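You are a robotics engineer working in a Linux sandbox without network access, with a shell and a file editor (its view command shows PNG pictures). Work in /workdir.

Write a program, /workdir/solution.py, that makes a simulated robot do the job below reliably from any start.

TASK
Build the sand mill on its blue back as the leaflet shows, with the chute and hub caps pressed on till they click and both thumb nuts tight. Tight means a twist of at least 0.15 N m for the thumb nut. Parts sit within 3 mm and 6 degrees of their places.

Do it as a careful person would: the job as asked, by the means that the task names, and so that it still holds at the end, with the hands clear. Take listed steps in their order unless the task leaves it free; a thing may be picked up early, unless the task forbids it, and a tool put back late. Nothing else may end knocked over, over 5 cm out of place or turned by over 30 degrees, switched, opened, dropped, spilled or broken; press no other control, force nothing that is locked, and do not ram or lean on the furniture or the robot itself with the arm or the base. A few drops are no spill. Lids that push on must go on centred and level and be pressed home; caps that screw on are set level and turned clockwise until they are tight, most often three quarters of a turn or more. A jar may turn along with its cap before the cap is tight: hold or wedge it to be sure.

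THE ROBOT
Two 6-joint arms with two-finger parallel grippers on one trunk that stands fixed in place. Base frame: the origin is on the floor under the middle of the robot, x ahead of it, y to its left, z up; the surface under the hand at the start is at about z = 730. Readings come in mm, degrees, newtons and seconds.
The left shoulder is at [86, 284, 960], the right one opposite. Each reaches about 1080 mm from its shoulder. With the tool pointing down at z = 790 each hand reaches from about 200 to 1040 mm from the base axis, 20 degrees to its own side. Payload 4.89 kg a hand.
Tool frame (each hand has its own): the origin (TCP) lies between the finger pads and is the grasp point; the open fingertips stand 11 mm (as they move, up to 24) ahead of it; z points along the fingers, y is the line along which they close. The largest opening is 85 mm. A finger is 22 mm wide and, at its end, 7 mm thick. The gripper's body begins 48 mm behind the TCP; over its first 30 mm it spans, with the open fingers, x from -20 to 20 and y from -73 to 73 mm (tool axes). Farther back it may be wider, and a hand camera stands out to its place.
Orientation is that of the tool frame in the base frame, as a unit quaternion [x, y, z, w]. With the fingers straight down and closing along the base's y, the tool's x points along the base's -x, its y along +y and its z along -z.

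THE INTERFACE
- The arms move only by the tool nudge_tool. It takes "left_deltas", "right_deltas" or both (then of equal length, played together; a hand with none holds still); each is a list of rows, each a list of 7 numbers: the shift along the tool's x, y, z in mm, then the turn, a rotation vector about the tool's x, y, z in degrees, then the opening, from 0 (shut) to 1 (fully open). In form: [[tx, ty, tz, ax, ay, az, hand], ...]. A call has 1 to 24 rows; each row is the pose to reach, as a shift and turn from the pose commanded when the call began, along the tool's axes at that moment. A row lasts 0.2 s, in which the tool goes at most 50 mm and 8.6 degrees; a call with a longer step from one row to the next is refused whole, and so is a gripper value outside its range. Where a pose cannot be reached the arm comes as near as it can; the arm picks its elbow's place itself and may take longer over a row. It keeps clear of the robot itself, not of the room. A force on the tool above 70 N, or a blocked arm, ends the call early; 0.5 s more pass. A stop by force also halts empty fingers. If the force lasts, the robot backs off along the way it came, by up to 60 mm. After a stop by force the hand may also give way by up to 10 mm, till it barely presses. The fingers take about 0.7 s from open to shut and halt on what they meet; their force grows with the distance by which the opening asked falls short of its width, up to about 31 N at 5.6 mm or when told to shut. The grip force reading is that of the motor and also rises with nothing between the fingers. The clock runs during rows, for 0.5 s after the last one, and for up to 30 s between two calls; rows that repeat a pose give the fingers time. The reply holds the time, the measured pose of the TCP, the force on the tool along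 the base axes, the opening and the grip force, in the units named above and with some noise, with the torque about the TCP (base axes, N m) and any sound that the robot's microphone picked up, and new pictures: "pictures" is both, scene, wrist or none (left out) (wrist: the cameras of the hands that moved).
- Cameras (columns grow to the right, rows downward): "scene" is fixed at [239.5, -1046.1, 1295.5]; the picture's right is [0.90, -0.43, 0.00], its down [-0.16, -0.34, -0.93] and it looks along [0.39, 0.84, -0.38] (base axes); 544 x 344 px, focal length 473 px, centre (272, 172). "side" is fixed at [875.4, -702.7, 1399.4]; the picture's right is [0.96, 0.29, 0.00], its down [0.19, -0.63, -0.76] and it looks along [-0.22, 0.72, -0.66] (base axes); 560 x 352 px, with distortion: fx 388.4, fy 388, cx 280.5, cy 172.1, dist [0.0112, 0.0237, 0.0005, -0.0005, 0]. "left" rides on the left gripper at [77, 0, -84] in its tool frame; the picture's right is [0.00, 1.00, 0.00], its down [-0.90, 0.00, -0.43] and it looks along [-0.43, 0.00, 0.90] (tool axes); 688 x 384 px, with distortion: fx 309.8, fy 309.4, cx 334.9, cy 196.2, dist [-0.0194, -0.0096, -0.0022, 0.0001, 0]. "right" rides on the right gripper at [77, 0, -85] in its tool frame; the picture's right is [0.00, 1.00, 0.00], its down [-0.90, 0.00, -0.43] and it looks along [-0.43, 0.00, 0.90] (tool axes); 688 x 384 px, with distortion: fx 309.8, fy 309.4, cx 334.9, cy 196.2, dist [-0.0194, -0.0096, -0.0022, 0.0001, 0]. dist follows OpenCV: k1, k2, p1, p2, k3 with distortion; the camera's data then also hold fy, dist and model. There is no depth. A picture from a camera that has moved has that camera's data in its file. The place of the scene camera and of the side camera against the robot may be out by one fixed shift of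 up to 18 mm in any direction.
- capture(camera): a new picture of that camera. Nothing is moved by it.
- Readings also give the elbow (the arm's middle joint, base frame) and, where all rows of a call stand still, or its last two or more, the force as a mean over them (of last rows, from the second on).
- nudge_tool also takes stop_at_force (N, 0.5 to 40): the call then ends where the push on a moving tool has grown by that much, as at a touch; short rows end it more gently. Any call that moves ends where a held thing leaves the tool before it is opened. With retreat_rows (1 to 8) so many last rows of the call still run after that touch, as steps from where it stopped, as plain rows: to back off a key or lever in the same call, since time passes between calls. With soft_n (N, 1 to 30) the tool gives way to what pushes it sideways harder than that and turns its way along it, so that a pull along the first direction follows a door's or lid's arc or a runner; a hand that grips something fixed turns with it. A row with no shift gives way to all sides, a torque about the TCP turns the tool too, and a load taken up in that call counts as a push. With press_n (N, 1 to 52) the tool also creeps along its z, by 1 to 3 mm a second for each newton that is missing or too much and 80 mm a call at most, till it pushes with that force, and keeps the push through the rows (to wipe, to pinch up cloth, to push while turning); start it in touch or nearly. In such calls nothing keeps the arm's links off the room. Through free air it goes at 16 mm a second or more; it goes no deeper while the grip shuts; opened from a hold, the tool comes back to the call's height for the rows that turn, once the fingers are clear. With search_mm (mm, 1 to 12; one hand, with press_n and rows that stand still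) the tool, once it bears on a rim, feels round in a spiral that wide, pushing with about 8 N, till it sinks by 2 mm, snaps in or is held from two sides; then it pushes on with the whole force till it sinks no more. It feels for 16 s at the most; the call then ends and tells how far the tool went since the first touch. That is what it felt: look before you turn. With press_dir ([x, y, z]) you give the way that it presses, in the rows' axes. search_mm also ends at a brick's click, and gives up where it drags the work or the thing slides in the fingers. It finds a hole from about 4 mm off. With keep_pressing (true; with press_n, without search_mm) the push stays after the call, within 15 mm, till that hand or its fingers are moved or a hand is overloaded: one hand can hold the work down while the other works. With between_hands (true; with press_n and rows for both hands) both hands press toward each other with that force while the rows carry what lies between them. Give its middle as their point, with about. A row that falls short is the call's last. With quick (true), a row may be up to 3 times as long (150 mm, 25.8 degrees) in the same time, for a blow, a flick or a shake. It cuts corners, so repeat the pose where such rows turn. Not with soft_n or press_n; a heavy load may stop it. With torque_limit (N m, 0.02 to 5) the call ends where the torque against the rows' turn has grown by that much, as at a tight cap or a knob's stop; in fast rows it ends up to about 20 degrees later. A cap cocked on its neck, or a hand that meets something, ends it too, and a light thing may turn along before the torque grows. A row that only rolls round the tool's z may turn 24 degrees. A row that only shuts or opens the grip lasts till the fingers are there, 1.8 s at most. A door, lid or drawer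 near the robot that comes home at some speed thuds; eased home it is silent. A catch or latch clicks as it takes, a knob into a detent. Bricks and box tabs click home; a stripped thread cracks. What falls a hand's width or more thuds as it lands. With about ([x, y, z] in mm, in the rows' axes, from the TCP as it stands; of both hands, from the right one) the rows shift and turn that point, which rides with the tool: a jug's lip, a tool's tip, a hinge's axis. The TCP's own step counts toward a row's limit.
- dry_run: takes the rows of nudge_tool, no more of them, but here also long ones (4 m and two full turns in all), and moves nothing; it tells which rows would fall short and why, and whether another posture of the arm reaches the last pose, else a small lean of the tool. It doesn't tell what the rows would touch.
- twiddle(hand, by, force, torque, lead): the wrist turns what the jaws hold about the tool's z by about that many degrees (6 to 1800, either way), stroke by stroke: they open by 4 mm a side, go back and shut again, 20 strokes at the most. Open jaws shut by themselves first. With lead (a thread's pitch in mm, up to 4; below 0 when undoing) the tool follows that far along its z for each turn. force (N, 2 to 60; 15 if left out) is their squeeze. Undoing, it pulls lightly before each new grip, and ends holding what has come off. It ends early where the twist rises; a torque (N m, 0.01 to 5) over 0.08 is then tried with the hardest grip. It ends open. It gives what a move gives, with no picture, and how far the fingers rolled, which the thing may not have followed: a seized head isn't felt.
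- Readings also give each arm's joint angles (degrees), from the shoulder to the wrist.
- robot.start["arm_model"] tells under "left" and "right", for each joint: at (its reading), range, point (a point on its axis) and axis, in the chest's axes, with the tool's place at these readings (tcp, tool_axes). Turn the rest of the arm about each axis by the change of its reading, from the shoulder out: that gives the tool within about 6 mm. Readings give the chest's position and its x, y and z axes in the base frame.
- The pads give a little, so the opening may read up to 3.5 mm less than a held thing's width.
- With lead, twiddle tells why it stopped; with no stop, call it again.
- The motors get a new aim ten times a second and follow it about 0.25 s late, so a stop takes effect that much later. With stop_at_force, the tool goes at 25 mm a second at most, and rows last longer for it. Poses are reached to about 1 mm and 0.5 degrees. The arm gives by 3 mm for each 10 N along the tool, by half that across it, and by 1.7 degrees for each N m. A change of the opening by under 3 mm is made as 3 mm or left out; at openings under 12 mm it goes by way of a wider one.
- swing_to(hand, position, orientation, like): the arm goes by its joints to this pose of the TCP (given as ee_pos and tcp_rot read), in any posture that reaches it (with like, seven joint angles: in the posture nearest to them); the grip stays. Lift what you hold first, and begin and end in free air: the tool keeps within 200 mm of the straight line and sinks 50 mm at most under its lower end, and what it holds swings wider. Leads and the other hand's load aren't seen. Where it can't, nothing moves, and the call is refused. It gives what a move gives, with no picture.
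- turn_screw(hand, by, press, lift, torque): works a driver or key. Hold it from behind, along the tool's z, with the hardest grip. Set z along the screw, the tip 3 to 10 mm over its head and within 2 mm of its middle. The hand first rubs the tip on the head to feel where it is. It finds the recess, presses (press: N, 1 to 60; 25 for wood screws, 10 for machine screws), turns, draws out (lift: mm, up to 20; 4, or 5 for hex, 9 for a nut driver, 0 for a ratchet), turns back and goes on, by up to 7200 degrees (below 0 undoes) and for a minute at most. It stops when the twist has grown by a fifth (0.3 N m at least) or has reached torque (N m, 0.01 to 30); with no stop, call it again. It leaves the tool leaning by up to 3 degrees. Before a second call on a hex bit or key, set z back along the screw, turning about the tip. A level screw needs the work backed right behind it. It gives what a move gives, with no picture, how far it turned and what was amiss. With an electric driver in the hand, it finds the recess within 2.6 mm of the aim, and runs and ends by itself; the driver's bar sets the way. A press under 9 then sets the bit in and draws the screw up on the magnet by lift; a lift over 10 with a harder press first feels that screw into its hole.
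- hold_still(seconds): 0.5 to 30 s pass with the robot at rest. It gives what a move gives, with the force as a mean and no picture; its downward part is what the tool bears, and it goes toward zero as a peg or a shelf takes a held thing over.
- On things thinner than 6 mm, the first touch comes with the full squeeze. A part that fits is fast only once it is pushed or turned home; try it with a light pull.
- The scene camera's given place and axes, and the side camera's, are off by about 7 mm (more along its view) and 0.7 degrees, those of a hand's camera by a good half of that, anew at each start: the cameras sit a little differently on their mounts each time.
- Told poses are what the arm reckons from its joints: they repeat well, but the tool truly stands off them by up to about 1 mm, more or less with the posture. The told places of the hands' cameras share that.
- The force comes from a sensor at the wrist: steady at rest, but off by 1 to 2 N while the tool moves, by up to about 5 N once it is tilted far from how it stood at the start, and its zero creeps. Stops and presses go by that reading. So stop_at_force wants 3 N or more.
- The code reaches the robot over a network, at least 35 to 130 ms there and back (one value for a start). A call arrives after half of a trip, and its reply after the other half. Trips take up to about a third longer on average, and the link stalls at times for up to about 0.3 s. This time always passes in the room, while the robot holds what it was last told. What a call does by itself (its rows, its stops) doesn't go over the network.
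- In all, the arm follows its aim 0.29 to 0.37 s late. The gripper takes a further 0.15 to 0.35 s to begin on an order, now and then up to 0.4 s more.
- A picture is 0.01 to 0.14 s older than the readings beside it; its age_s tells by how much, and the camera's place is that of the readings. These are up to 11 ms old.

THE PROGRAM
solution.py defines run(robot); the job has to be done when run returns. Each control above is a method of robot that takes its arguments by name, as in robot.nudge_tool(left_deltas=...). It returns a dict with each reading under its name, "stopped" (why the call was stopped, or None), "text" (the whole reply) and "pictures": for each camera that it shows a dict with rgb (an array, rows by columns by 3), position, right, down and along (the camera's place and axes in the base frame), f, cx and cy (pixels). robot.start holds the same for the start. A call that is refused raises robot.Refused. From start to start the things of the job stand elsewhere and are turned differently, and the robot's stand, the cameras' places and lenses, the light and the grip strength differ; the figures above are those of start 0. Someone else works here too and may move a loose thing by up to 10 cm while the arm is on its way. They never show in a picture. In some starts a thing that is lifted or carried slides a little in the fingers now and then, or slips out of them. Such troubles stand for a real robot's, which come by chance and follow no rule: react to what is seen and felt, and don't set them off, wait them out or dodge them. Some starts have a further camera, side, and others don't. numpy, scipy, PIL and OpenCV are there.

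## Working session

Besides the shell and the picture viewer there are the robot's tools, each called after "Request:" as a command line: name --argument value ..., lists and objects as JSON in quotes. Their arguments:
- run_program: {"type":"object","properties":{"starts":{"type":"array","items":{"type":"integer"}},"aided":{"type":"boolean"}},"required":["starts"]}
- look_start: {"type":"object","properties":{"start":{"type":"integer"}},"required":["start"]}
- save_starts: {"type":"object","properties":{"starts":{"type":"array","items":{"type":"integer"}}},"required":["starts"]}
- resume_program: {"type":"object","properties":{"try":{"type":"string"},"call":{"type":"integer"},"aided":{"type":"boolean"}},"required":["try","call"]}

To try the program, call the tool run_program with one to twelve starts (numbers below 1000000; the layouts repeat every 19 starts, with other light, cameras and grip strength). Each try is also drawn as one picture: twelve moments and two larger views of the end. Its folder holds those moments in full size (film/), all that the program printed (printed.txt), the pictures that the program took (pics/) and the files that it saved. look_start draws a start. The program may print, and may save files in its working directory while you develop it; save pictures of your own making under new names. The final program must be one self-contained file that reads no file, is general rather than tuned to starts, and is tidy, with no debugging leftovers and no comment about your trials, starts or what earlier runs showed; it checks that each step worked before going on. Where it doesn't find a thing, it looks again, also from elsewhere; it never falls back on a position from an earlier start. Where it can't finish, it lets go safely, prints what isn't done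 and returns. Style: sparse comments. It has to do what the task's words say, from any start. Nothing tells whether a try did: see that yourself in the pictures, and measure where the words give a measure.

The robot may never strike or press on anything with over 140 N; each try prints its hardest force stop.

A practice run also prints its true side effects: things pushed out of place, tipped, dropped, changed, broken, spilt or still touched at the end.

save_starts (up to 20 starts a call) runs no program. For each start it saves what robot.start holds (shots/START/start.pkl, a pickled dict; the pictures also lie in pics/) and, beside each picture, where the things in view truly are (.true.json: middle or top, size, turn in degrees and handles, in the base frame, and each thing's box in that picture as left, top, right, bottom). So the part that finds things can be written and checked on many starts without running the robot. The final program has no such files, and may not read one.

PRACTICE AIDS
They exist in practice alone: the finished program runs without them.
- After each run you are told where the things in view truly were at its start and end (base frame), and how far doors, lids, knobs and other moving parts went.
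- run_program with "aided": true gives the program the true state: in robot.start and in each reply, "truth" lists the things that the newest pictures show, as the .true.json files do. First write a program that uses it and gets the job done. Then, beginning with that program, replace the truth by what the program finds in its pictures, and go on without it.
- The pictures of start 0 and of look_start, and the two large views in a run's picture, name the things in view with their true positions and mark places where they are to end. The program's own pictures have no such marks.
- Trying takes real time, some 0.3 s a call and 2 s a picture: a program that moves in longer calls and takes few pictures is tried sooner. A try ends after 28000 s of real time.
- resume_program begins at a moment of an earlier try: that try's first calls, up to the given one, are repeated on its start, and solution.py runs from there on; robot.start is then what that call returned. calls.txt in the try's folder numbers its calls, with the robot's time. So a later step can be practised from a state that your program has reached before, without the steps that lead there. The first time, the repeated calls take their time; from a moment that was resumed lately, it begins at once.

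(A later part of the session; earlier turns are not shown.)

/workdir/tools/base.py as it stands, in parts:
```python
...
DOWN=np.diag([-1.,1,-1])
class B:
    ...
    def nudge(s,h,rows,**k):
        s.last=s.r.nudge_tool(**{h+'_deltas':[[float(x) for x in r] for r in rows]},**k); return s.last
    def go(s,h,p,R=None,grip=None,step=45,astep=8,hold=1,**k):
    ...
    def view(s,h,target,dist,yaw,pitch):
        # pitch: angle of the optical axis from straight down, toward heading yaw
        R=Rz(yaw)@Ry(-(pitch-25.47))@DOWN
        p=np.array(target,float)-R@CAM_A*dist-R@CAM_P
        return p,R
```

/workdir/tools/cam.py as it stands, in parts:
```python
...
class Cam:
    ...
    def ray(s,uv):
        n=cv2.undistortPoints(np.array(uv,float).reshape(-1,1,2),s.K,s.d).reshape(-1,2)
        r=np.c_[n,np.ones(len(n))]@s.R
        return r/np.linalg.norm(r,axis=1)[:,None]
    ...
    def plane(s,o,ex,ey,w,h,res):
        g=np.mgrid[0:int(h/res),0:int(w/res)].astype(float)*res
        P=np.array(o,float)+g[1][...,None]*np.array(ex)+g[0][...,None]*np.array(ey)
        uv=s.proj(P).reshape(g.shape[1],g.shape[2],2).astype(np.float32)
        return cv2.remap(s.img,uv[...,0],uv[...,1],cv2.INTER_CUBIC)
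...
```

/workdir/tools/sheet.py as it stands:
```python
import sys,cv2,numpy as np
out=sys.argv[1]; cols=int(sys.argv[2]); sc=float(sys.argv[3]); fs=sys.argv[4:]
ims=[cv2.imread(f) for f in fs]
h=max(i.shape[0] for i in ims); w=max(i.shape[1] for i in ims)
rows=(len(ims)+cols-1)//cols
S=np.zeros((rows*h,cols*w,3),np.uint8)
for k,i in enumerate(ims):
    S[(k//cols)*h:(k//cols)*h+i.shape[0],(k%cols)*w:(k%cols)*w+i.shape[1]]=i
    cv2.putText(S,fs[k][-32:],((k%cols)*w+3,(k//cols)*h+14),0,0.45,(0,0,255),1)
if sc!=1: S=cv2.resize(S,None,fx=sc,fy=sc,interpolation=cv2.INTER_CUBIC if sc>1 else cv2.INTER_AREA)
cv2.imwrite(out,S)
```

View /workdir/v/a.png

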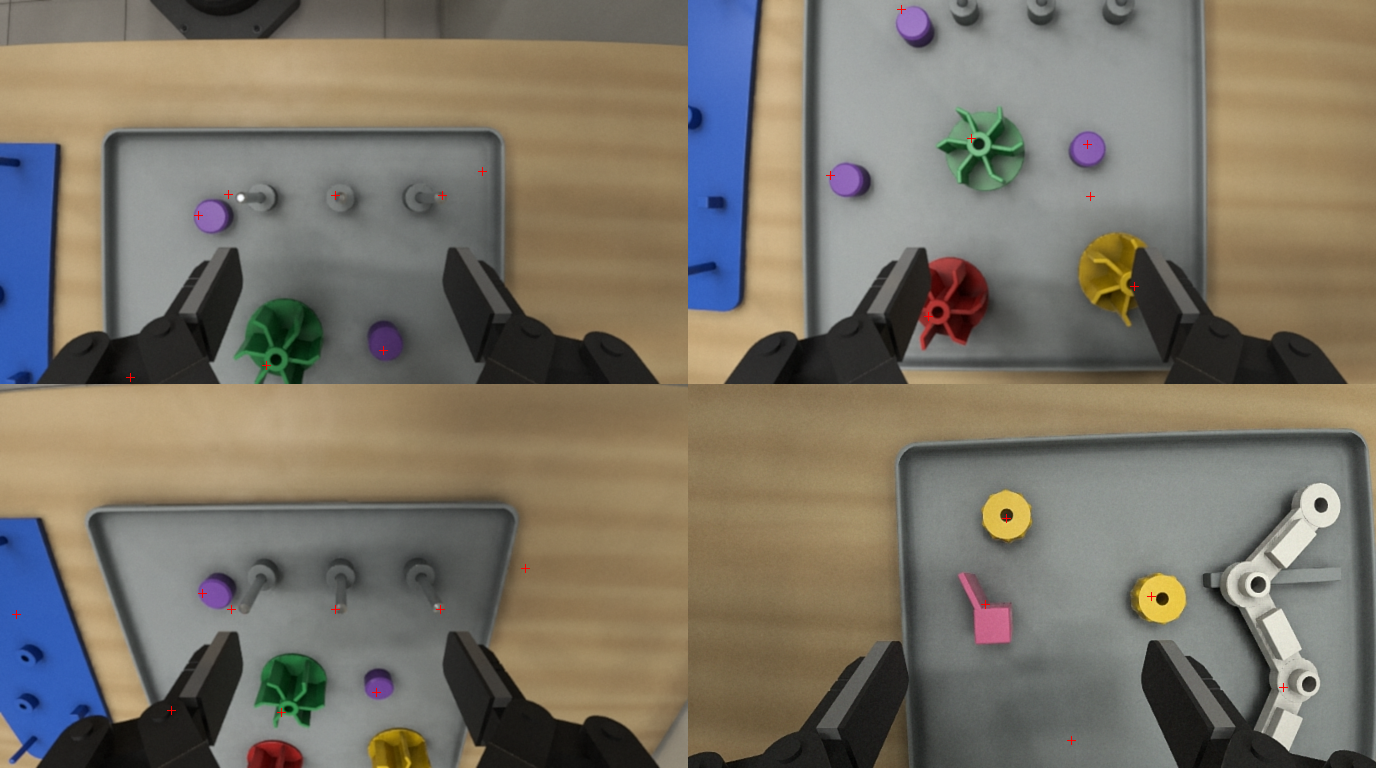

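View /workdir/v/b.png

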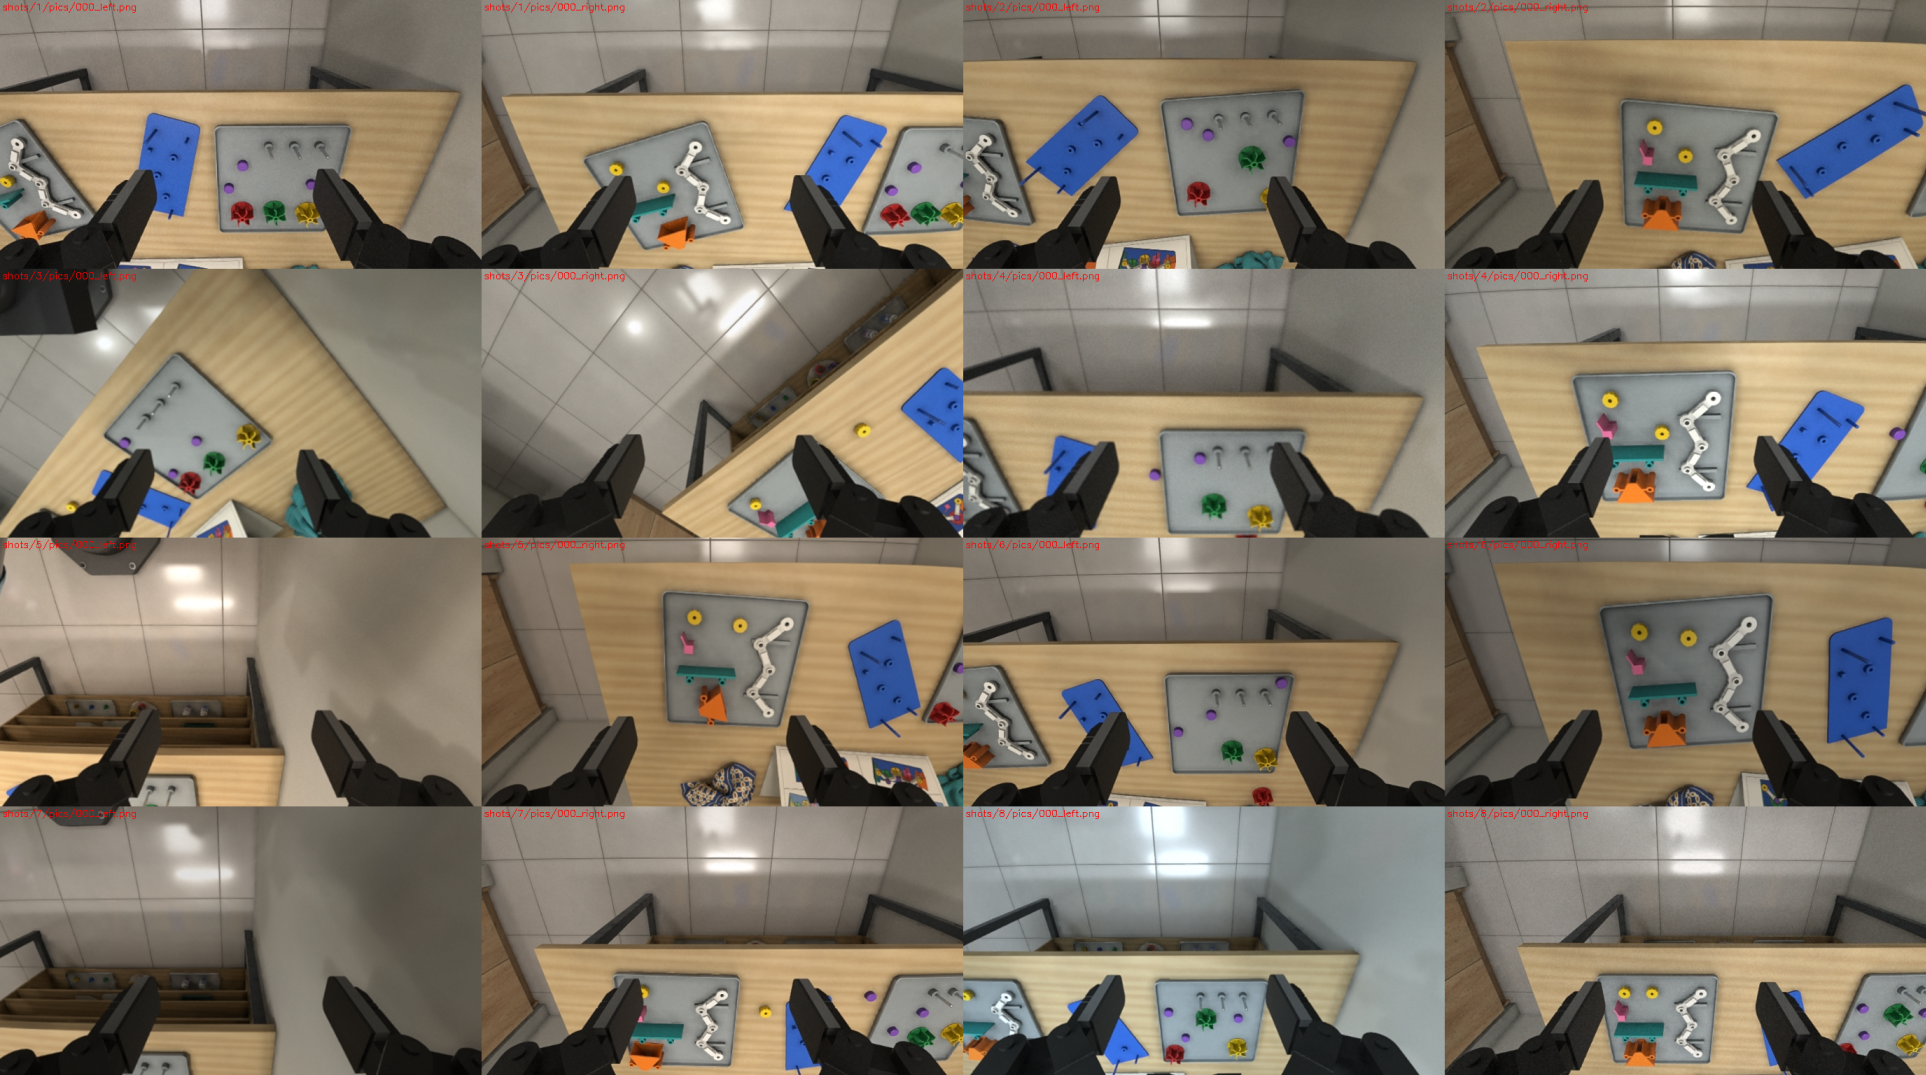

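```bash
cd /workdir
cat > tools/ba.py <<'E'
import sys,glob,itertools; sys.path.insert(0,'tools')
from cam import *
from scipy.spatial.transform import Rotation as Rot
from scipy.optimize import least_squares
def apply(c,q):
    c2=Cam.__new__(Cam); c2.__dict__.update(c.__dict__)
    c2.K=np.array([[q[0],0,q[2]],[0,q[1],q[3]],[0,0,1]]); c2.d=np.array([*q[4:8],0])
    c2.p=c.p+q[8:11]@c.R; c2.R=Rot.from_rotvec(q[11:14]).as_matrix()@c.R
    return c2
if __name__=='__main__':
    fs=sorted(glob.glob(sys.argv[1])); cs=[Cam(f) for f in fs]
    sift=cv2.SIFT_create(contrastThreshold=0.015)
    F=[]
    for c in cs:
        g=cv2.cvtColor(c.img,cv2.COLOR_BGR2GRAY); m=np.full(g.shape,255,np.uint8); m[240:,:255]=0; m[240:,430:]=0
        k,d=sift.detectAndCompute(g,m); F.append((np.array([p.pt for p in k])-0.25,d))
    M=[]
    for i,j in itertools.combinations(range(len(cs)),2):
        if np.linalg.norm(cs[i].p-cs[j].p)<15: continue
        ms=[a for a,b in cv2.BFMatcher().knnMatch(F[i][1],F[j][1],k=2) if a.distance<0.65*b.distance]
        if len(ms)>=6: M.append((i,j,F[i][0][[a.queryIdx for a in ms]],F[j][0][[a.trainIdx for a in ms]]))
    print(len(M),sum(len(m[2]) for m in M))
    q0=np.array([309.8,309.4,334.9,196.2,-.0194,-.0096,-.0022,0,0,0,0,0,0,0])
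    def res(q):
        C=[apply(c,q) for c in cs]; out=[]
        for i,j,a,b in M:
            ra,rb=C[i].ray(a),C[j].ray(b); t=C[j].p-C[i].p; t/=np.linalg.norm(t)
            na=np.cross(t,ra); nb=np.cross(t,rb)
            e=(na*rb).sum(1)/np.sqrt((na**2).sum(1)+(nb**2).sum(1))
            out.append(e*q[0])
        return np.concatenate(out)
    q=q0
    for fsz in(5,2,.7,.4):
        r=least_squares(res,q,loss='cauchy',f_scale=fsz,x_scale=[5,5,5,5,.02,.02,.002,.002,2,2,2,.005,.005,.005]); q=r.x
        e=res(q); print(np.round(q,4),np.median(abs(e)),(abs(e)<1).mean())
    np.save(sys.argv[2],q)
E
time python3 tools/ba.py 'runs/004_start0/pics/*right.png' q0r.npy
```

```text
257 4597
[-0.000000e+00 -4.920000e-02  3.481724e+02  1.391820e+02  1.654800e+00
  5.867000e-01  2.660000e-02  1.620000e-02 -2.977500e+00 -1.782300e+01
  9.793870e+01 -3.530000e-02 -1.673000e-01 -3.200000e-02] 2.7035643235250043e-18 1.0
[-0.000000e+00 -4.920000e-02  3.481724e+02  1.391820e+02  1.654800e+00
  5.867000e-01  2.660000e-02  1.620000e-02 -2.977500e+00 -1.782300e+01
  9.793870e+01 -3.530000e-02 -1.673000e-01 -3.200000e-02] 2.7035643235250043e-18 1.0
[-0.000000e+00 -4.920000e-02  3.481724e+02  1.391820e+02  1.654800e+00
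  5.867000e-01  2.660000e-02  1.620000e-02 -2.977500e+00 -1.782300e+01
  9.793870e+01 -3.530000e-02 -1.673000e-01 -3.200000e-02] 2.7035643235250043e-18 1.0
[-0.000000e+00 -4.920000e-02  3.481724e+02  1.391820e+02  1.654800e+00
  5.867000e-01  2.660000e-02  1.620000e-02 -2.977500e+00 -1.782300e+01
  9.793870e+01 -3.530000e-02 -1.673000e-01 -3.200000e-02] 2.7035643235250043e-18 1.0
real	0m10.135s
user	0m11.688s
sys	0m0.648s
```

```bash
cd /workdir; sed -i 's/out.append(e\*q\[0\])/out.append(e*310)/' tools/ba.py; time python3 tools/ba.py 'runs/004_start0/pics/*right.png' q0r.npy;  python3 tools/ba.py 'runs/004_start0/pics/*left.png' q0l.npy
```

```text
257 4597
[ 1.47780634e+06  2.02313400e+02 -7.06917772e+05  5.64861330e+03
  8.74000000e-02 -0.00000000e+00  9.19000000e-02  1.56900000e-01
 -1.52438570e+06  5.98475783e+06 -1.79662652e+07  9.93400000e-01
 -6.49900000e-01  4.80000000e-03] 0.0005474200894265971 1.0
[ 1.47780634e+06  2.02313400e+02 -7.06917772e+05  5.64861330e+03
  8.74000000e-02 -0.00000000e+00  9.19000000e-02  1.56900000e-01
 -1.52438570e+06  5.98475783e+06 -1.79662652e+07  9.93400000e-01
 -6.49900000e-01  4.80000000e-03] 0.0005474200894265971 1.0
[ 1.47780634e+06  2.02313400e+02 -7.06917772e+05  5.64861330e+03
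  8.74000000e-02 -0.00000000e+00  9.19000000e-02  1.56900000e-01
 -1.52438570e+06  5.98475783e+06 -1.79662652e+07  9.93400000e-01
 -6.49900000e-01  4.80000000e-03] 0.0005474200894265971 1.0
[ 1.47780634e+06  2.02313400e+02 -7.06917772e+05  5.64861330e+03
  8.74000000e-02 -0.00000000e+00  9.19000000e-02  1.56900000e-01
 -1.52438570e+06  5.98475783e+06 -1.79662652e+07  9.93400000e-01
 -6.49900000e-01  4.80000000e-03] 0.0005474200894265971 1.0
18 250
[ 4.1877600e+01  1.1046250e+03  2.3577865e+03 -1.0174080e+02
  9.0000000e-04 -0.0000000e+00  6.8000000e-03 -1.1000000e-03
  1.0869528e+03 -1.1158634e+03 -4.8633462e+03 -8.1450000e-01
 -1.0958000e+00  1.0967000e+00] 0.6651022325248077 0.796
[ 4.1305200e+01  1.1046149e+03  2.3578026e+03 -1.0174080e+02
  8.0000000e-04 -0.0000000e+00  6.7000000e-03 -1.1000000e-03
  1.0869570e+03 -1.1158527e+03 -4.8633519e+03 -8.1430000e-01
 -1.0956000e+00  1.0968000e+00] 0.6726860518815891 0.792
[ 3.8985000e+01  1.1046083e+03  2.3578543e+03 -1.0174050e+02
  7.0000000e-04 -0.0000000e+00  6.1000000e-03 -1.3000000e-03
  1.0869809e+03 -1.1158027e+03 -4.8633656e+03 -8.1370000e-01
 -1.0947000e+00  1.0971000e+00] 0.6480794045764628 0.796
[ 3.8984300e+01  1.1046083e+03  2.3578543e+03 -1.0174050e+02
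  7.0000000e-04 -0.0000000e+00  6.1000000e-03 -1.3000000e-03
  1.0869809e+03 -1.1158027e+03 -4.8633656e+03 -8.1370000e-01
 -1.0947000e+00  1.0971000e+00] 0.6414718652802879 0.788
real	1m35.148s
user	1m58.037s
sys	0m0.500s
```

```bash
cd /workdir; python3 - <<'E'
s=open('tools/ba.py').read()
a=s.index("    def res(q):")
s=s[:a]+'''    sig=np.array([20,20,10,10,.08,.04,.003,.003,4,4,4,.01,.01,.01])
    def err(q,M):
        C=[apply(c,q) for c in cs]; out=[]
        for i,j,a,b in M:
            ra,rb=C[i].ray(a),C[j].ray(b); t=C[j].p-C[i].p; t/=np.linalg.norm(t)
            na=np.cross(t,ra); nb=np.cross(t,rb)
            out.append((na*rb).sum(1)/np.sqrt((na**2).sum(1)+(nb**2).sum(1))*310)
        return out
    q=q0; M0=M
    for thr,fsz in((25,5),(12,3),(6,1.5),(3,.7),(2,.4),(1.5,.4)):
        M=[(i,j,a[abs(e)<thr],b[abs(e)<thr]) for (i,j,a,b),e in zip(M0,err(q,M0)) if (abs(e)<thr).sum()>=5]
        def res(q):
            e=np.concatenate(err(q,M)); e=np.sign(e)*np.sqrt(np.log1p((e/fsz)**2))
            return np.r_[e,(q-q0)/sig*3,(q[0]-q[1])/0.5]
        q=least_squares(res,q,x_scale=sig,max_nfev=15).x
        e=np.concatenate(err(q,M)); print(np.round(q,4).tolist(),len(e),np.median(abs(e)),(abs(e)<1).mean())
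    np.save(sys.argv[2],q)
'''
open('tools/ba.py','w').write(s)
E
time python3 tools/ba.py 'runs/004_start0/pics/*right.png' q0r.npy;  python3 tools/ba.py 'runs/004_start0/pics/*left.png' q0l.npy
```

```text
257 4597
[317.5349, 317.6179, 334.6036, 196.3342, -0.0178, -0.0115, -0.002, 0.0, -0.683, 0.0102, 3.3503, -0.0007, -0.0008, -0.002] 2360 0.3269027049562341 0.7389830508474576
[317.7114, 317.7912, 334.3845, 196.4991, -0.0202, -0.011, -0.0021, 0.0003, -0.6179, 0.3757, 4.0254, -0.0009, -0.0002, -0.0022] 2133 0.28156194374533167 0.8227848101265823
[314.3457, 314.4309, 334.8306, 195.7048, -0.0214, -0.0092, -0.0021, 0.0006, -0.1897, -0.1604, 6.5719, -0.0014, 0.0003, -0.0025] 2014 0.23841459594325243 0.8872889771598809
[312.0918, 312.262, 335.7059, 195.3452, -0.0211, -0.0086, -0.0022, 0.001, 0.2458, -0.5285, 8.2149, -0.0022, -0.0005, -0.0025] 1852 0.2091103661359699 0.949244060475162
[311.3026, 311.5677, 335.9502, 195.3858, -0.02, -0.009, -0.0022, 0.0014, 0.1563, -0.5646, 8.7119, -0.0022, -0.0016, -0.0026] 1811 0.2034511077193341 0.9657647708448371
[311.3077, 311.5738, 335.9397, 195.4018, -0.0201, -0.0089, -0.0022, 0.0014, 0.1588, -0.5645, 8.7259, -0.0021, -0.0016, -0.0026] 1791 0.2018212776835002 0.9765494137353434
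18 250
[306.4391, 306.4241, 335.707, 196.3412, -0.0212, -0.0082, -0.0023, -0.0, 0.2, 0.0132, -0.6646, 0.0002, 0.0002, -0.0007] 143 1.1310065443545314 0.4755244755244755
[304.6572, 304.6411, 335.8984, 197.3741, -0.0187, -0.008, -0.0023, 0.0, 0.1855, 0.042, -1.0203, 0.0, 0.0003, -0.001] 117 0.7248083555919523 0.5555555555555556
[304.2645, 304.2255, 336.3803, 198.0652, -0.0236, -0.012, -0.0023, 0.0, -0.0018, -0.0553, -1.7875, -0.0001, 0.0005, -0.0011] 92 0.5519841764055424 0.7608695652173914
[304.9122, 304.8666, 336.5436, 198.7995, -0.0228, -0.0131, -0.0023, 0.0, -0.0049, -0.4178, -2.6578, -0.0, 0.0007, -0.0015] 85 0.3905230572027442 0.8352941176470589
[304.9854, 304.9251, 336.5213, 198.9426, -0.0198, -0.0164, -0.0024, 0.0, 0.0011, 0.0815, -3.6357, -0.0, 0.0007, -0.0014] 77 0.31529372907937936 0.8831168831168831
[304.9842, 304.9284, 336.5599, 198.9905, -0.0206, -0.0161, -0.0024, 0.0, 0.0002, 0.0288, -3.5286, -0.0002, 0.0007, -0.0012] 74 0.3088750211920174 0.918918918918919
real	0m8.986s
user	0m14.255s
sys	0m0.387s
```

```bash
cd /workdir
sed -i 's/sig=np.array(\[20,20,10,10,.08,.04,.003,.003,4,4,4,.01,.01,.01\])/sig=np.array([.01,.01,.01,.01,1e-5,1e-5,1e-6,1e-6,8,8,20,.02,.02,.02])/; s/,(q\[0\]-q\[1\])\/0.5\]/]/' tools/ba.py;  python3 tools/ba.py 'runs/004_start0/pics/*right.png' q0r.npy | tail -1;  python3 tools/ba.py 'runs/004_start0/pics/*left.png' q0l.npy | tail -1
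cat > tools/rect.py <<'E'
import sys; sys.path.insert(0,'tools')
from ba import *
def rect(c,cen,yaw,z,w,h,res=0.15,grid=10):
    a=np.radians(yaw); ex=np.array([np.cos(a),np.sin(a),0]); ey=np.array([-np.sin(a),np.cos(a),0])
    o=np.array([cen[0],cen[1],z])-ex*w/2+ey*h/2
    im=c.plane(o,ex,-ey,w,h,res)
    g=cv2.cvtColor(im,cv2.COLOR_BGR2GRAY); im=np.clip(im*(235/np.percentile(im,99)),0,255).astype(np.uint8)
    for x in np.arange(-(w//2//grid)*grid,w/2,grid):
        for y in np.arange(-(h//2//grid)*grid,h/2,grid):
            cv2.drawMarker(im,(int(round((x+w/2)/res)),int(round((h/2-y)/res))),(0,0,255) if x==0 or y==0 else (255,255,0),0,5,1)
    return im
def load(n,run='runs/004_start0'):
    return apply(Cam(f'{run}/pics/{n}.png'),np.load('q0r.npy' if 'right' in n else 'q0l.npy'))
E
python3 - <<'E'
import sys; sys.path.insert(0,'tools')
from rect import *
c=load('015_right'); c2=load('019_right')
a=[rect(c,(760,83),-91,734,140,260,.25),rect(c,(760,83),-91,740,140,260,.25),rect(c2,(760,83),-91,740,140,260,.25)]
cv2.imwrite('v/a.png',np.hstack(a))
E
```

```text
[309.7995, 309.4005, 334.9, 196.1999, -0.0194, -0.0096, -0.0022, 0.0, -0.0424, -0.2786, 9.7016, -0.0014, 0.0018, -0.0026] 1786 0.22392966065211373 0.9781634938409854
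[309.8, 309.4, 334.9, 196.2, -0.0194, -0.0096, -0.0022, 0.0, -0.0203, -1.0503, -10.1143, -0.0023, 0.0082, -0.0023] 77 0.21900060781544362 0.922077922077922
```

View /workdir/v/a.png

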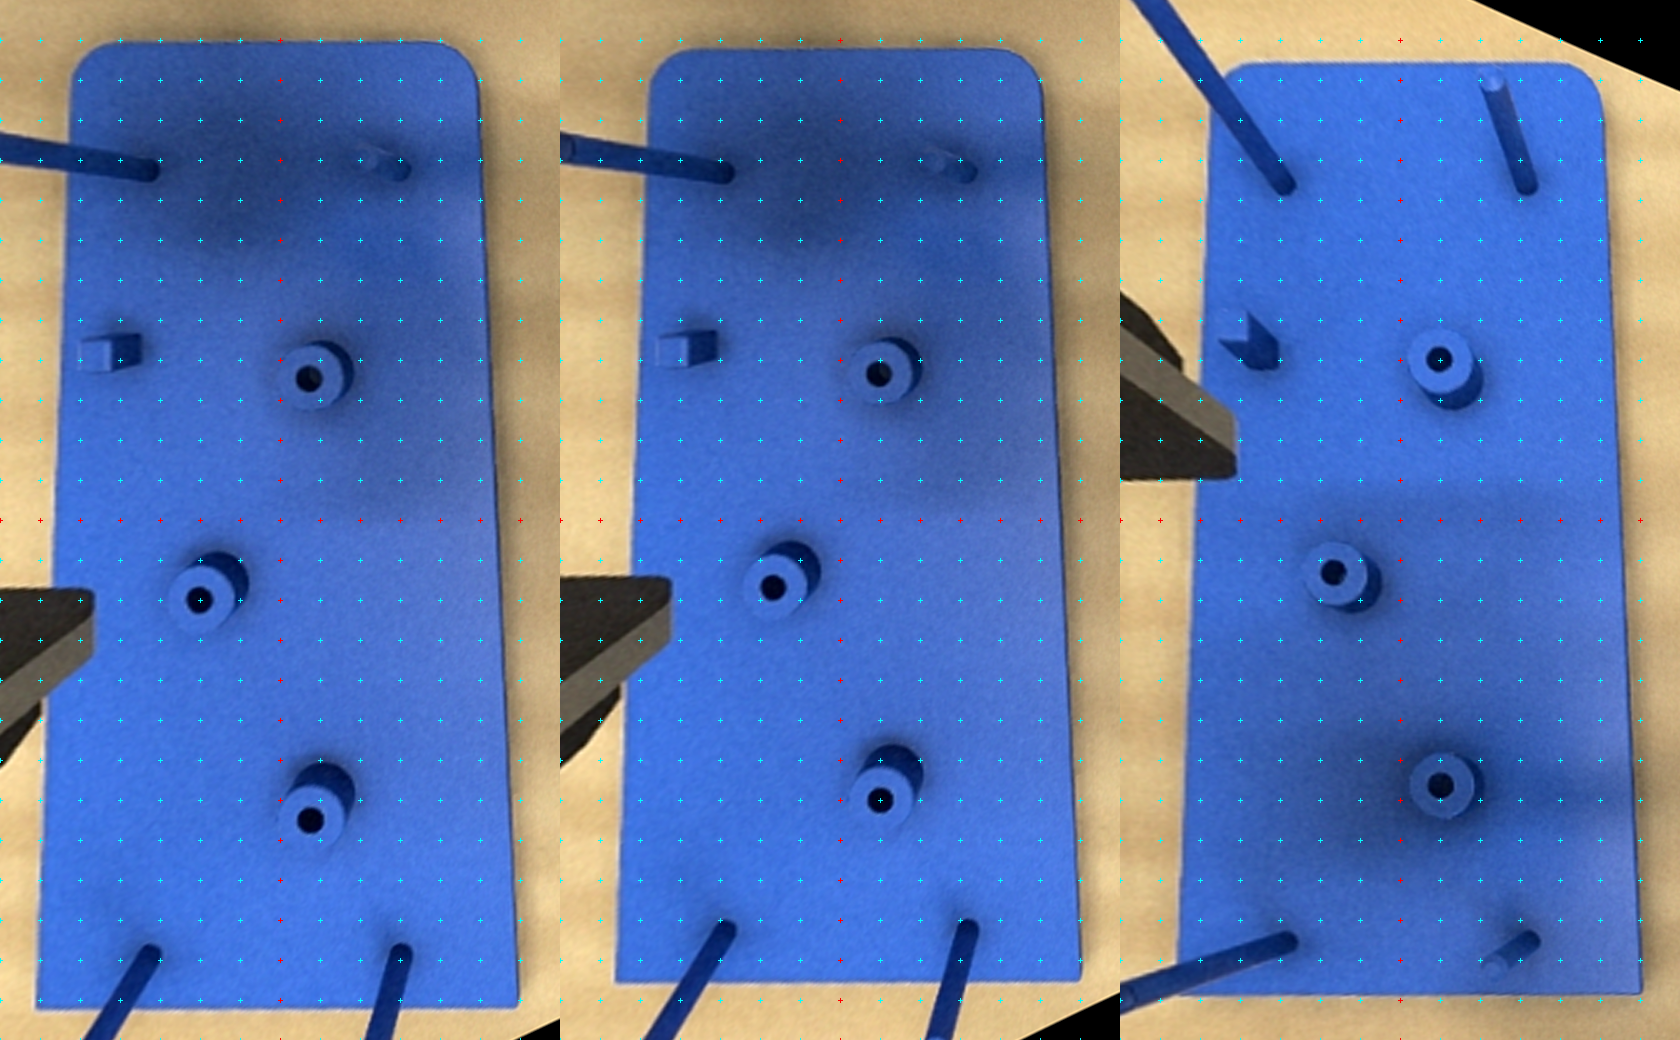

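```bash
cd /workdir; python3 - <<'E'
import sys; sys.path.insert(0,'tools')
from rect import *
r1=[rect(load('024_right'),(748,-209),-88+90,750,240,90,.16)]
r2=[rect(load('038_right'),(702,-367),-88,768,60,60,.12),rect(load('038_right'),(657,-358),-88,749,60,60,.12),rect(load('058_left'),(770,302),-159,764,60,60,.12)]
r3=[rect(load('045_right'),(852,-314),-84,775,120,60,.15),rect(load('049_right'),(980,-258),-105,771,105,60,.15)]
cv2.imwrite('v/a.png',np.vstack([np.hstack(r)[:,:1500] for r in (r1,r2,r3)]))
def crop(n,x,y,w,h,s): return cv2.resize(load(n).img[y:y+h,x:x+w],None,fx=s,fy=s,interpolation=cv2.INTER_CUBIC)
def g(i): return (255*(i/255.)**0.7).astype(np.uint8)
cv2.imwrite('v/b.png',g(np.vstack([np.hstack([crop('047_right',240,125,200,140,4),crop('048_right',230,110,200,175,3.2)]),np.hstack([crop('027_right',330,130,180,100,4),crop('055_left',230,150,180,100,4)]),np.hstack([crop('040_right',250,105,120,160,3),crop('041_right',240,120,200,160,3),crop('015_right',560,220,120,120,4)])])))
E
```

```text
(no output)
```

View /workdir/v/a.png

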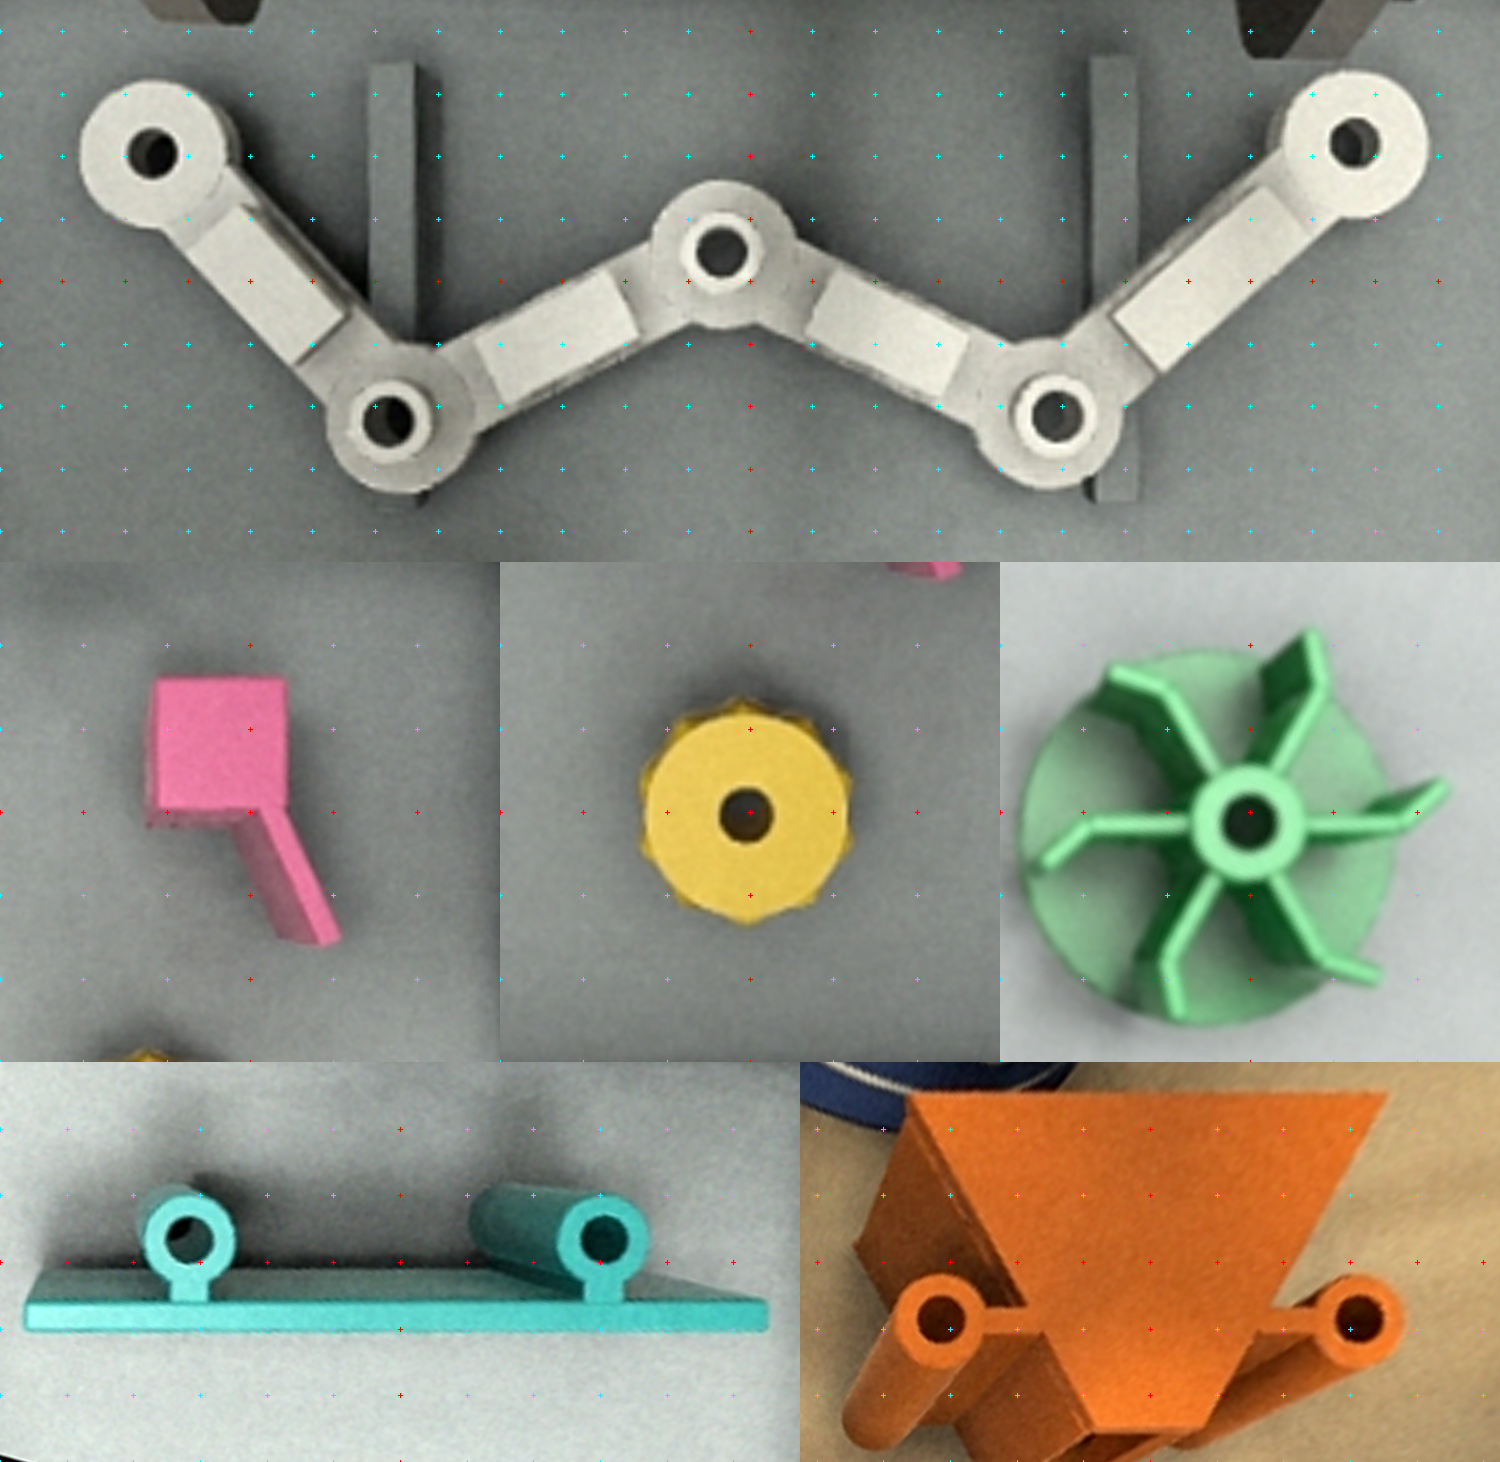

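View /workdir/v/b.png

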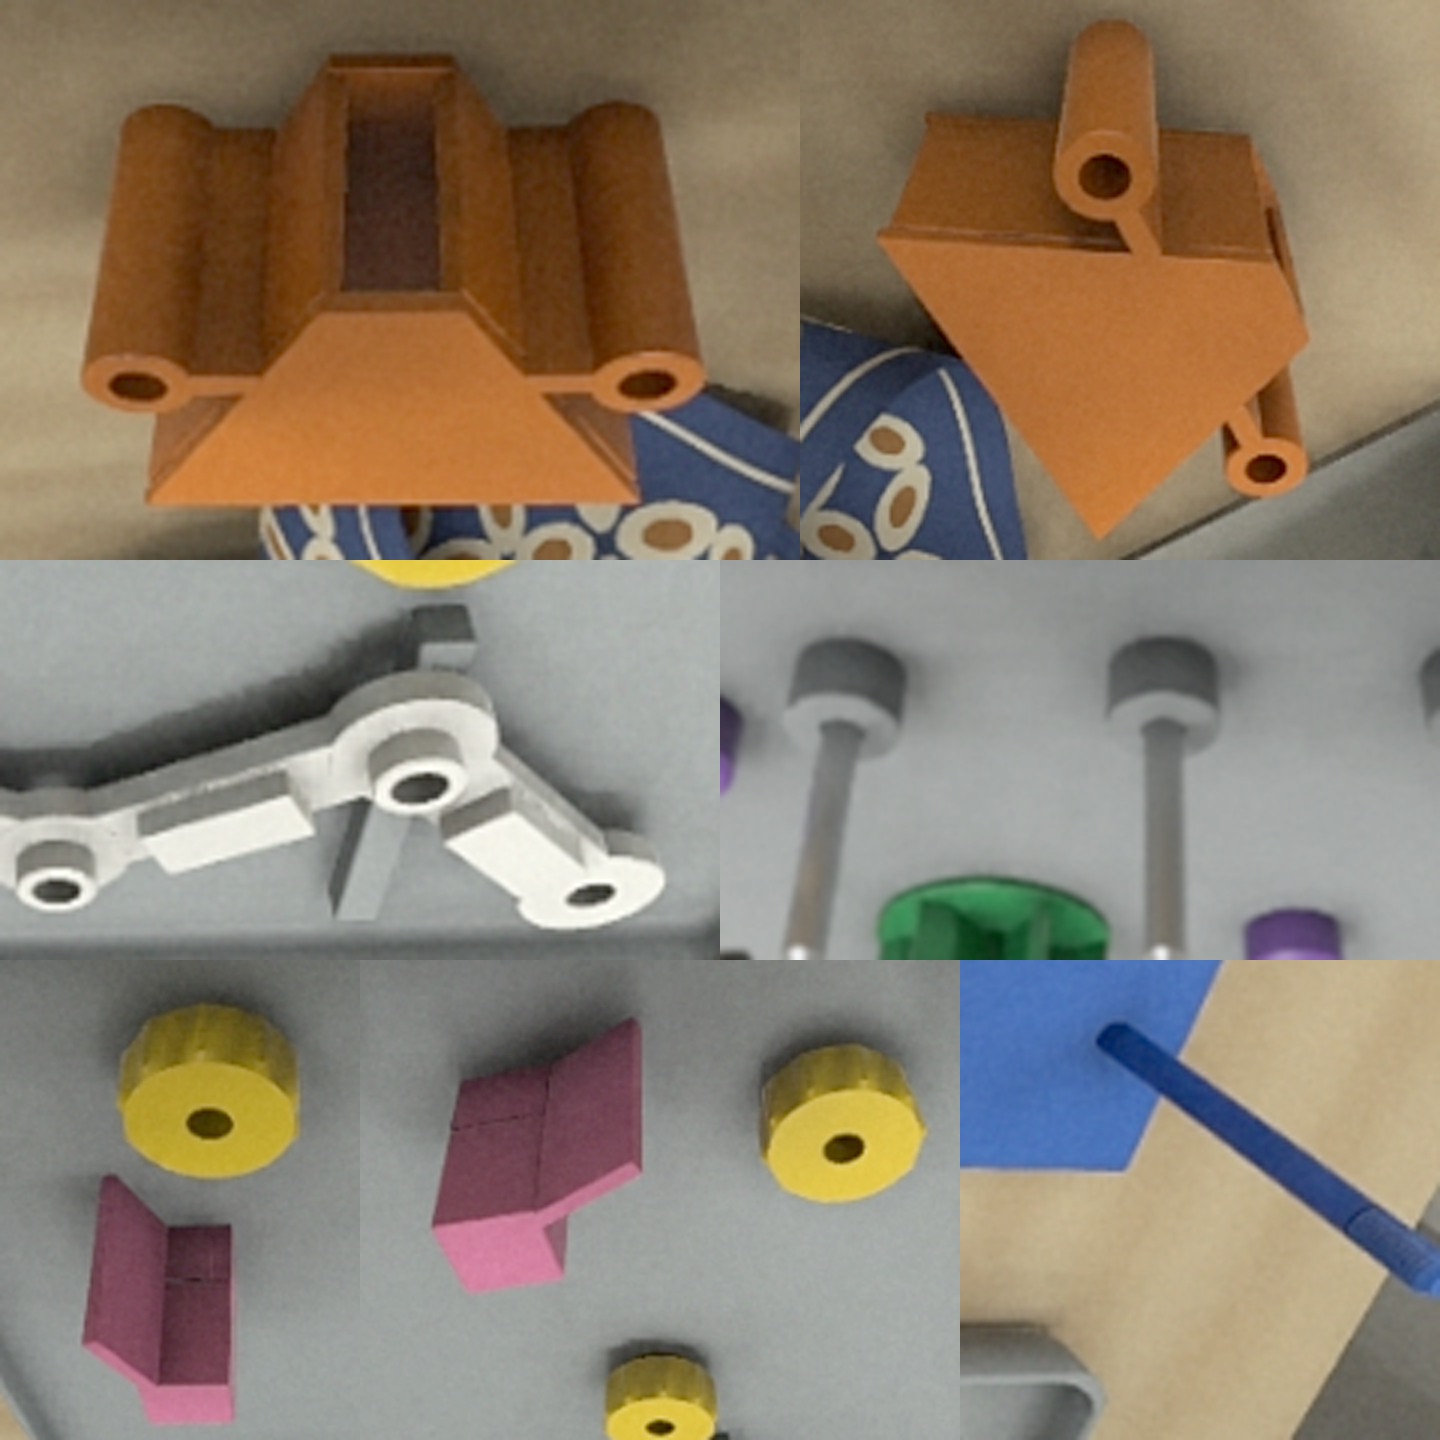

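```bash
cd /workdir; cat > tools/logger.py <<'E'
import pickle as _pk
class Logged:
    def __init__(s,r):
        s._r=r; s.start=r.start; s.Refused=r.Refused; s.log=[('start',{},r.start)]
    def __getattr__(s,n):
        f=getattr(s._r,n)
        def g(*a,**k):
            o=f(*a,**k); s.log.append((n,k,o)); return o
        return g
    def save(s):
        _pk.dump(s.log,open('log.pkl','wb'))
E
cat > tools/explore1.py <<'E'
def run(robot):
    robot=Logged(robot)
    try: main(robot)
    finally: robot.save()
def main(robot):
    b=B(robot)
    def views(h,t,L):
        for d,yaw,pitch in L:
            p,R=b.view(h,t,d,yaw,pitch)
            r=b.go(h,p,R,hold=2,pictures='wrist')
    b.go('left',[500,600,1000])
    h='right'
    b.go(h,[650,-100,950])
    L=[(260,0,25),(180,0,25),(190,60,25),(190,-60,25),(190,-100,25),(190,100,25),(200,0,50),(200,60,5)]
    views(h,[760,83,734],L)
    b.go(h,[760,83,860],DOWN)
    for g in (.8,.6,.4,.2,.07,0,1):
        r=b.go(h,[760,83,860],DOWN,grip=g,hold=6,pictures='wrist'); print(g,r['right_gripper_width'],r['right_grip_force'])
    print(r['text'])
    for d in (.3,.3,.3,-.3,-.3,-.3,1,-1,5,-5):
        r=b.nudge(h,[[d,0,0,0,0,0,1]]); print(d,r['right_ee_pos'],r['right_tcp_rot'])
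    for d in (.3,.3,.3,-.3,-.3,-.3,1,-1,5,-5):
        r=b.nudge(h,[[0,d,0,0,0,0,1]]); print(d,r['right_ee_pos'],r['right_tcp_rot'])
    for d in (10,10,10,10,-10,-10,-10,-10):
        r=b.nudge(h,[[0,0,d,0,0,0,1]]); print(d,r['right_ee_pos'],r['right_tcp_rot'])
    for i in range(3):
        r=robot.capture(camera='right'); print(r['text']); print({k:v for k,v in r['pictures']['right'].items() if k!='rgb'})
    print(robot.dry_run(right_deltas=[[-50,0,0,0,0,0,1],[-250,0,0,0,0,0,1]]))
    b.go(h,[500,-600,1000],DOWN)
    h='left'
    b.go(h,[650,200,950])
    views(h,[760,83,734],L)
    b.go(h,[760,83,860],DOWN)
    for g in (.6,.2,0,1):
        r=b.go(h,[760,83,860],DOWN,grip=g,hold=6,pictures='wrist')
E
cat tools/base.py tools/logger.py tools/explore1.py > solution.py
```

```text
(no output)
```

Request:
run_program --starts '[0]'

```text
start 0: the program ran to its end; ended at 367 s after 354 calls; force stops 0; side effects: none; picture: runs/005_start0/film.png
truly, at the start (base frame, mm): sand mill back middle [760.0, 83.0, 762.0], turned -91.0 degrees; cross bar middle [748.0, -209.0, 748.0], turned -88.0 degrees; steel axle middle [677.0, 389.0, 760.0], turned -90.0 degrees; red paddle wheel middle [866.0, 279.0, 749.0], turned 28.0 degrees; steel axle middle [677.0, 339.0, 760.0], turned -90.0 degrees; yellow paddle wheel middle [850.0, 390.0, 749.0], turned -73.0 degrees; steel axle middle [677.0, 289.0, 760.0], turned -90.0 degrees; green paddle wheel middle [770.0, 302.0, 749.0], turned -159.0 degrees; sand hopper middle [980.0, -258.0, 750.0], turned -105.0 degrees; mill foot middle [764.0, -327.0, 754.0], turned -88.0 degrees; hub cap middle [770.0, 368.0, 740.0], turned 41.0 degrees; hub cap middle [789.0, 214.0, 740.0], turned 76.0 degrees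; hub cap middle [689.0, 257.0, 740.0], turned -56.0 degrees; sand chute middle [702.0, -367.0, 751.0], turned -88.0 degrees; thumb nut middle [699.0, -279.0, 741.0], turned -121.0 degrees; thumb nut middle [657.0, -358.0, 741.0], turned -88.0 degrees
truly, at the end (base frame, mm): sand mill back middle [760.0, 83.0, 762.0], turned -91.0 degrees; cross bar middle [748.0, -209.0, 748.0], turned -88.0 degrees; steel axle middle [677.0, 389.0, 760.0], turned -90.0 degrees; red paddle wheel middle [866.0, 279.0, 749.0], turned 28.0 degrees; steel axle middle [677.0, 339.0, 760.0], turned -90.0 degrees; yellow paddle wheel middle [850.0, 390.0, 749.0], turned -73.0 degrees; steel axle middle [677.0, 289.0, 760.0], turned -90.0 degrees; green paddle wheel middle [770.0, 302.0, 749.0], turned -159.0 degrees; sand hopper middle [980.0, -258.0, 750.0], turned -105.0 degrees; mill foot middle [764.0, -327.0, 754.0], turned -88.0 degrees; hub cap middle [770.0, 368.0, 740.0], turned 41.0 degrees; hub cap middle [789.0, 214.0, 740.0], turned 76.0 degrees; hub cap middle [689.0, 257.0, 740.0], turned -56.0 degrees; sand chute middle [702.0, -367.0, 751.0], turned -88.0 degrees; thumb nut middle [699.0, -279.0, 741.0], turned -121.0 degrees; thumb nut middle [657.0, -358.0, 741.0], turned -88.0 degrees
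5, 82.9, 860.2] [-0.003, 1.0, -0.002, 0.0]
-1 [760.4, 82.4, 860.1] [-0.003, 1.0, -0.002, 0.0]
5 [755.0, 82.7, 860.0] [-0.003, 1.0, -0.002, 0.0]
-5 [760.5, 82.4, 859.8] [-0.003, 1.0, -0.002, 0.0]
0.3 [760.4, 82.5, 859.9] [-0.003, 1.0, -0.002, 0.0]
0.3 [760.4, 82.5, 859.9] [-0.003, 1.0, -0.002, 0.0]
0.3 [759.9, 83.8, 860.2] [-0.003, 1.0, -0.002, 0.0]
-0.3 [759.9, 83.7, 860.2] [-0.003, 1.0, -0.002, 0.0]
-0.3 [760.6, 82.6, 859.9] [-0.003, 1.0, -0.002, 0.0]
-0.3 [760.6, 82.7, 860.0] [-0.003, 1.0, -0.002, 0.0]
1 [760.0, 83.9, 859.9] [-0.003, 1.0, -0.002, 0.0]
-1 [760.4, 82.5, 860.1] [-0.003, 1.0, -0.002, 0.0]
5 [760.3, 87.6, 860.3] [-0.003, 1.0, -0.002, 0.0]
-5 [760.5, 82.3, 859.9] [-0.003, 1.0, -0.002, 0.0]
10 [760.7, 82.6, 850.5] [-0.003, 1.0, -0.002, 0.0]
10 [760.3, 82.7, 839.4] [-0.003, 1.0, -0.002, 0.0]
10 [760.6, 82.6, 830.2] [-0.003, 1.0, -0.002, 0.0]
10 [760.7, 82.6, 819.9] [-0.003, 1.0, -0.002, 0.0]
-10 [760.4, 82.1, 829.7] [-0.003, 1.0, -0.002, 0.0]
-10 [760.1, 82.4, 840.7] [-0.003, 1.0, -0.002, 0.0]
-10 [760.3, 82.5, 850.1] [-0.003, 1.0, -0.002, 0.0]
-10 [760.0, 82.1, 859.6] [-0.003, 1.0, -0.002, 0.0]
taken
{'position': array([683.3,  82.3, 945.6]), 'right': array([-0.0058,  1.    , -0.0041]), 'down': array([0.9029, 0.007 , 0.4298]), 'along': array([ 0.4298, -0.0012, -0.9029]), 'f': 309.8, 'cx': 334.9, 'cy': 196.2, 'fy': 309.4, 'dist': array([-0.0194, -0.0096, -0.0022,  0.0001,  0.    ]), 'model': 'radial', 'age_s': 0.056}
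taken
{'position': array([683.4,  82.3, 945.5]), 'right': array([-0.0058,  1.    , -0.0041]), 'down': array([0.9029, 0.007 , 0.4297]), 'along': array([ 0.4298, -0.0012, -0.903 ]), 'f': 309.8, 'cx': 334.9, 'cy': 196.2, 'fy': 309.4, 'dist': array([-0.0194, -0.0096, -0.0022,  0.0001,  0.    ]), 'model': 'radial', 'age_s': 0.042}
taken
{'position': array([683.3,  82.3, 945.6]), 'right': array([-0.0058,  1.    , -0.0041]), 'down': array([0.9029, 0.007 , 0.4299]), 'along': array([ 0.4299, -0.0012, -0.9029]), 'f': 309.8, 'cx': 334.9, 'cy': 196.2, 'fy': 309.4, 'dist': array([-0.0194, -0.0096, -0.0022,  0.0001,  0.    ]), 'model': 'radial', 'age_s': 0.038}
{'stopped': None, 'text': 'right hand would fall short: row 2 (row 2: joint 3 at its end (1 is at the shoulder); short by 186.0 mm and 0.0 degrees; no clear posture reaches the last pose from here)', 'right hand would fall short': 'row 2 (row 2: joint 3 at its end (1 is at the shoulder); short by 186.0 mm and 0.0 degrees; no clear posture reaches the last pose from here)', 'pictures': {}}
```

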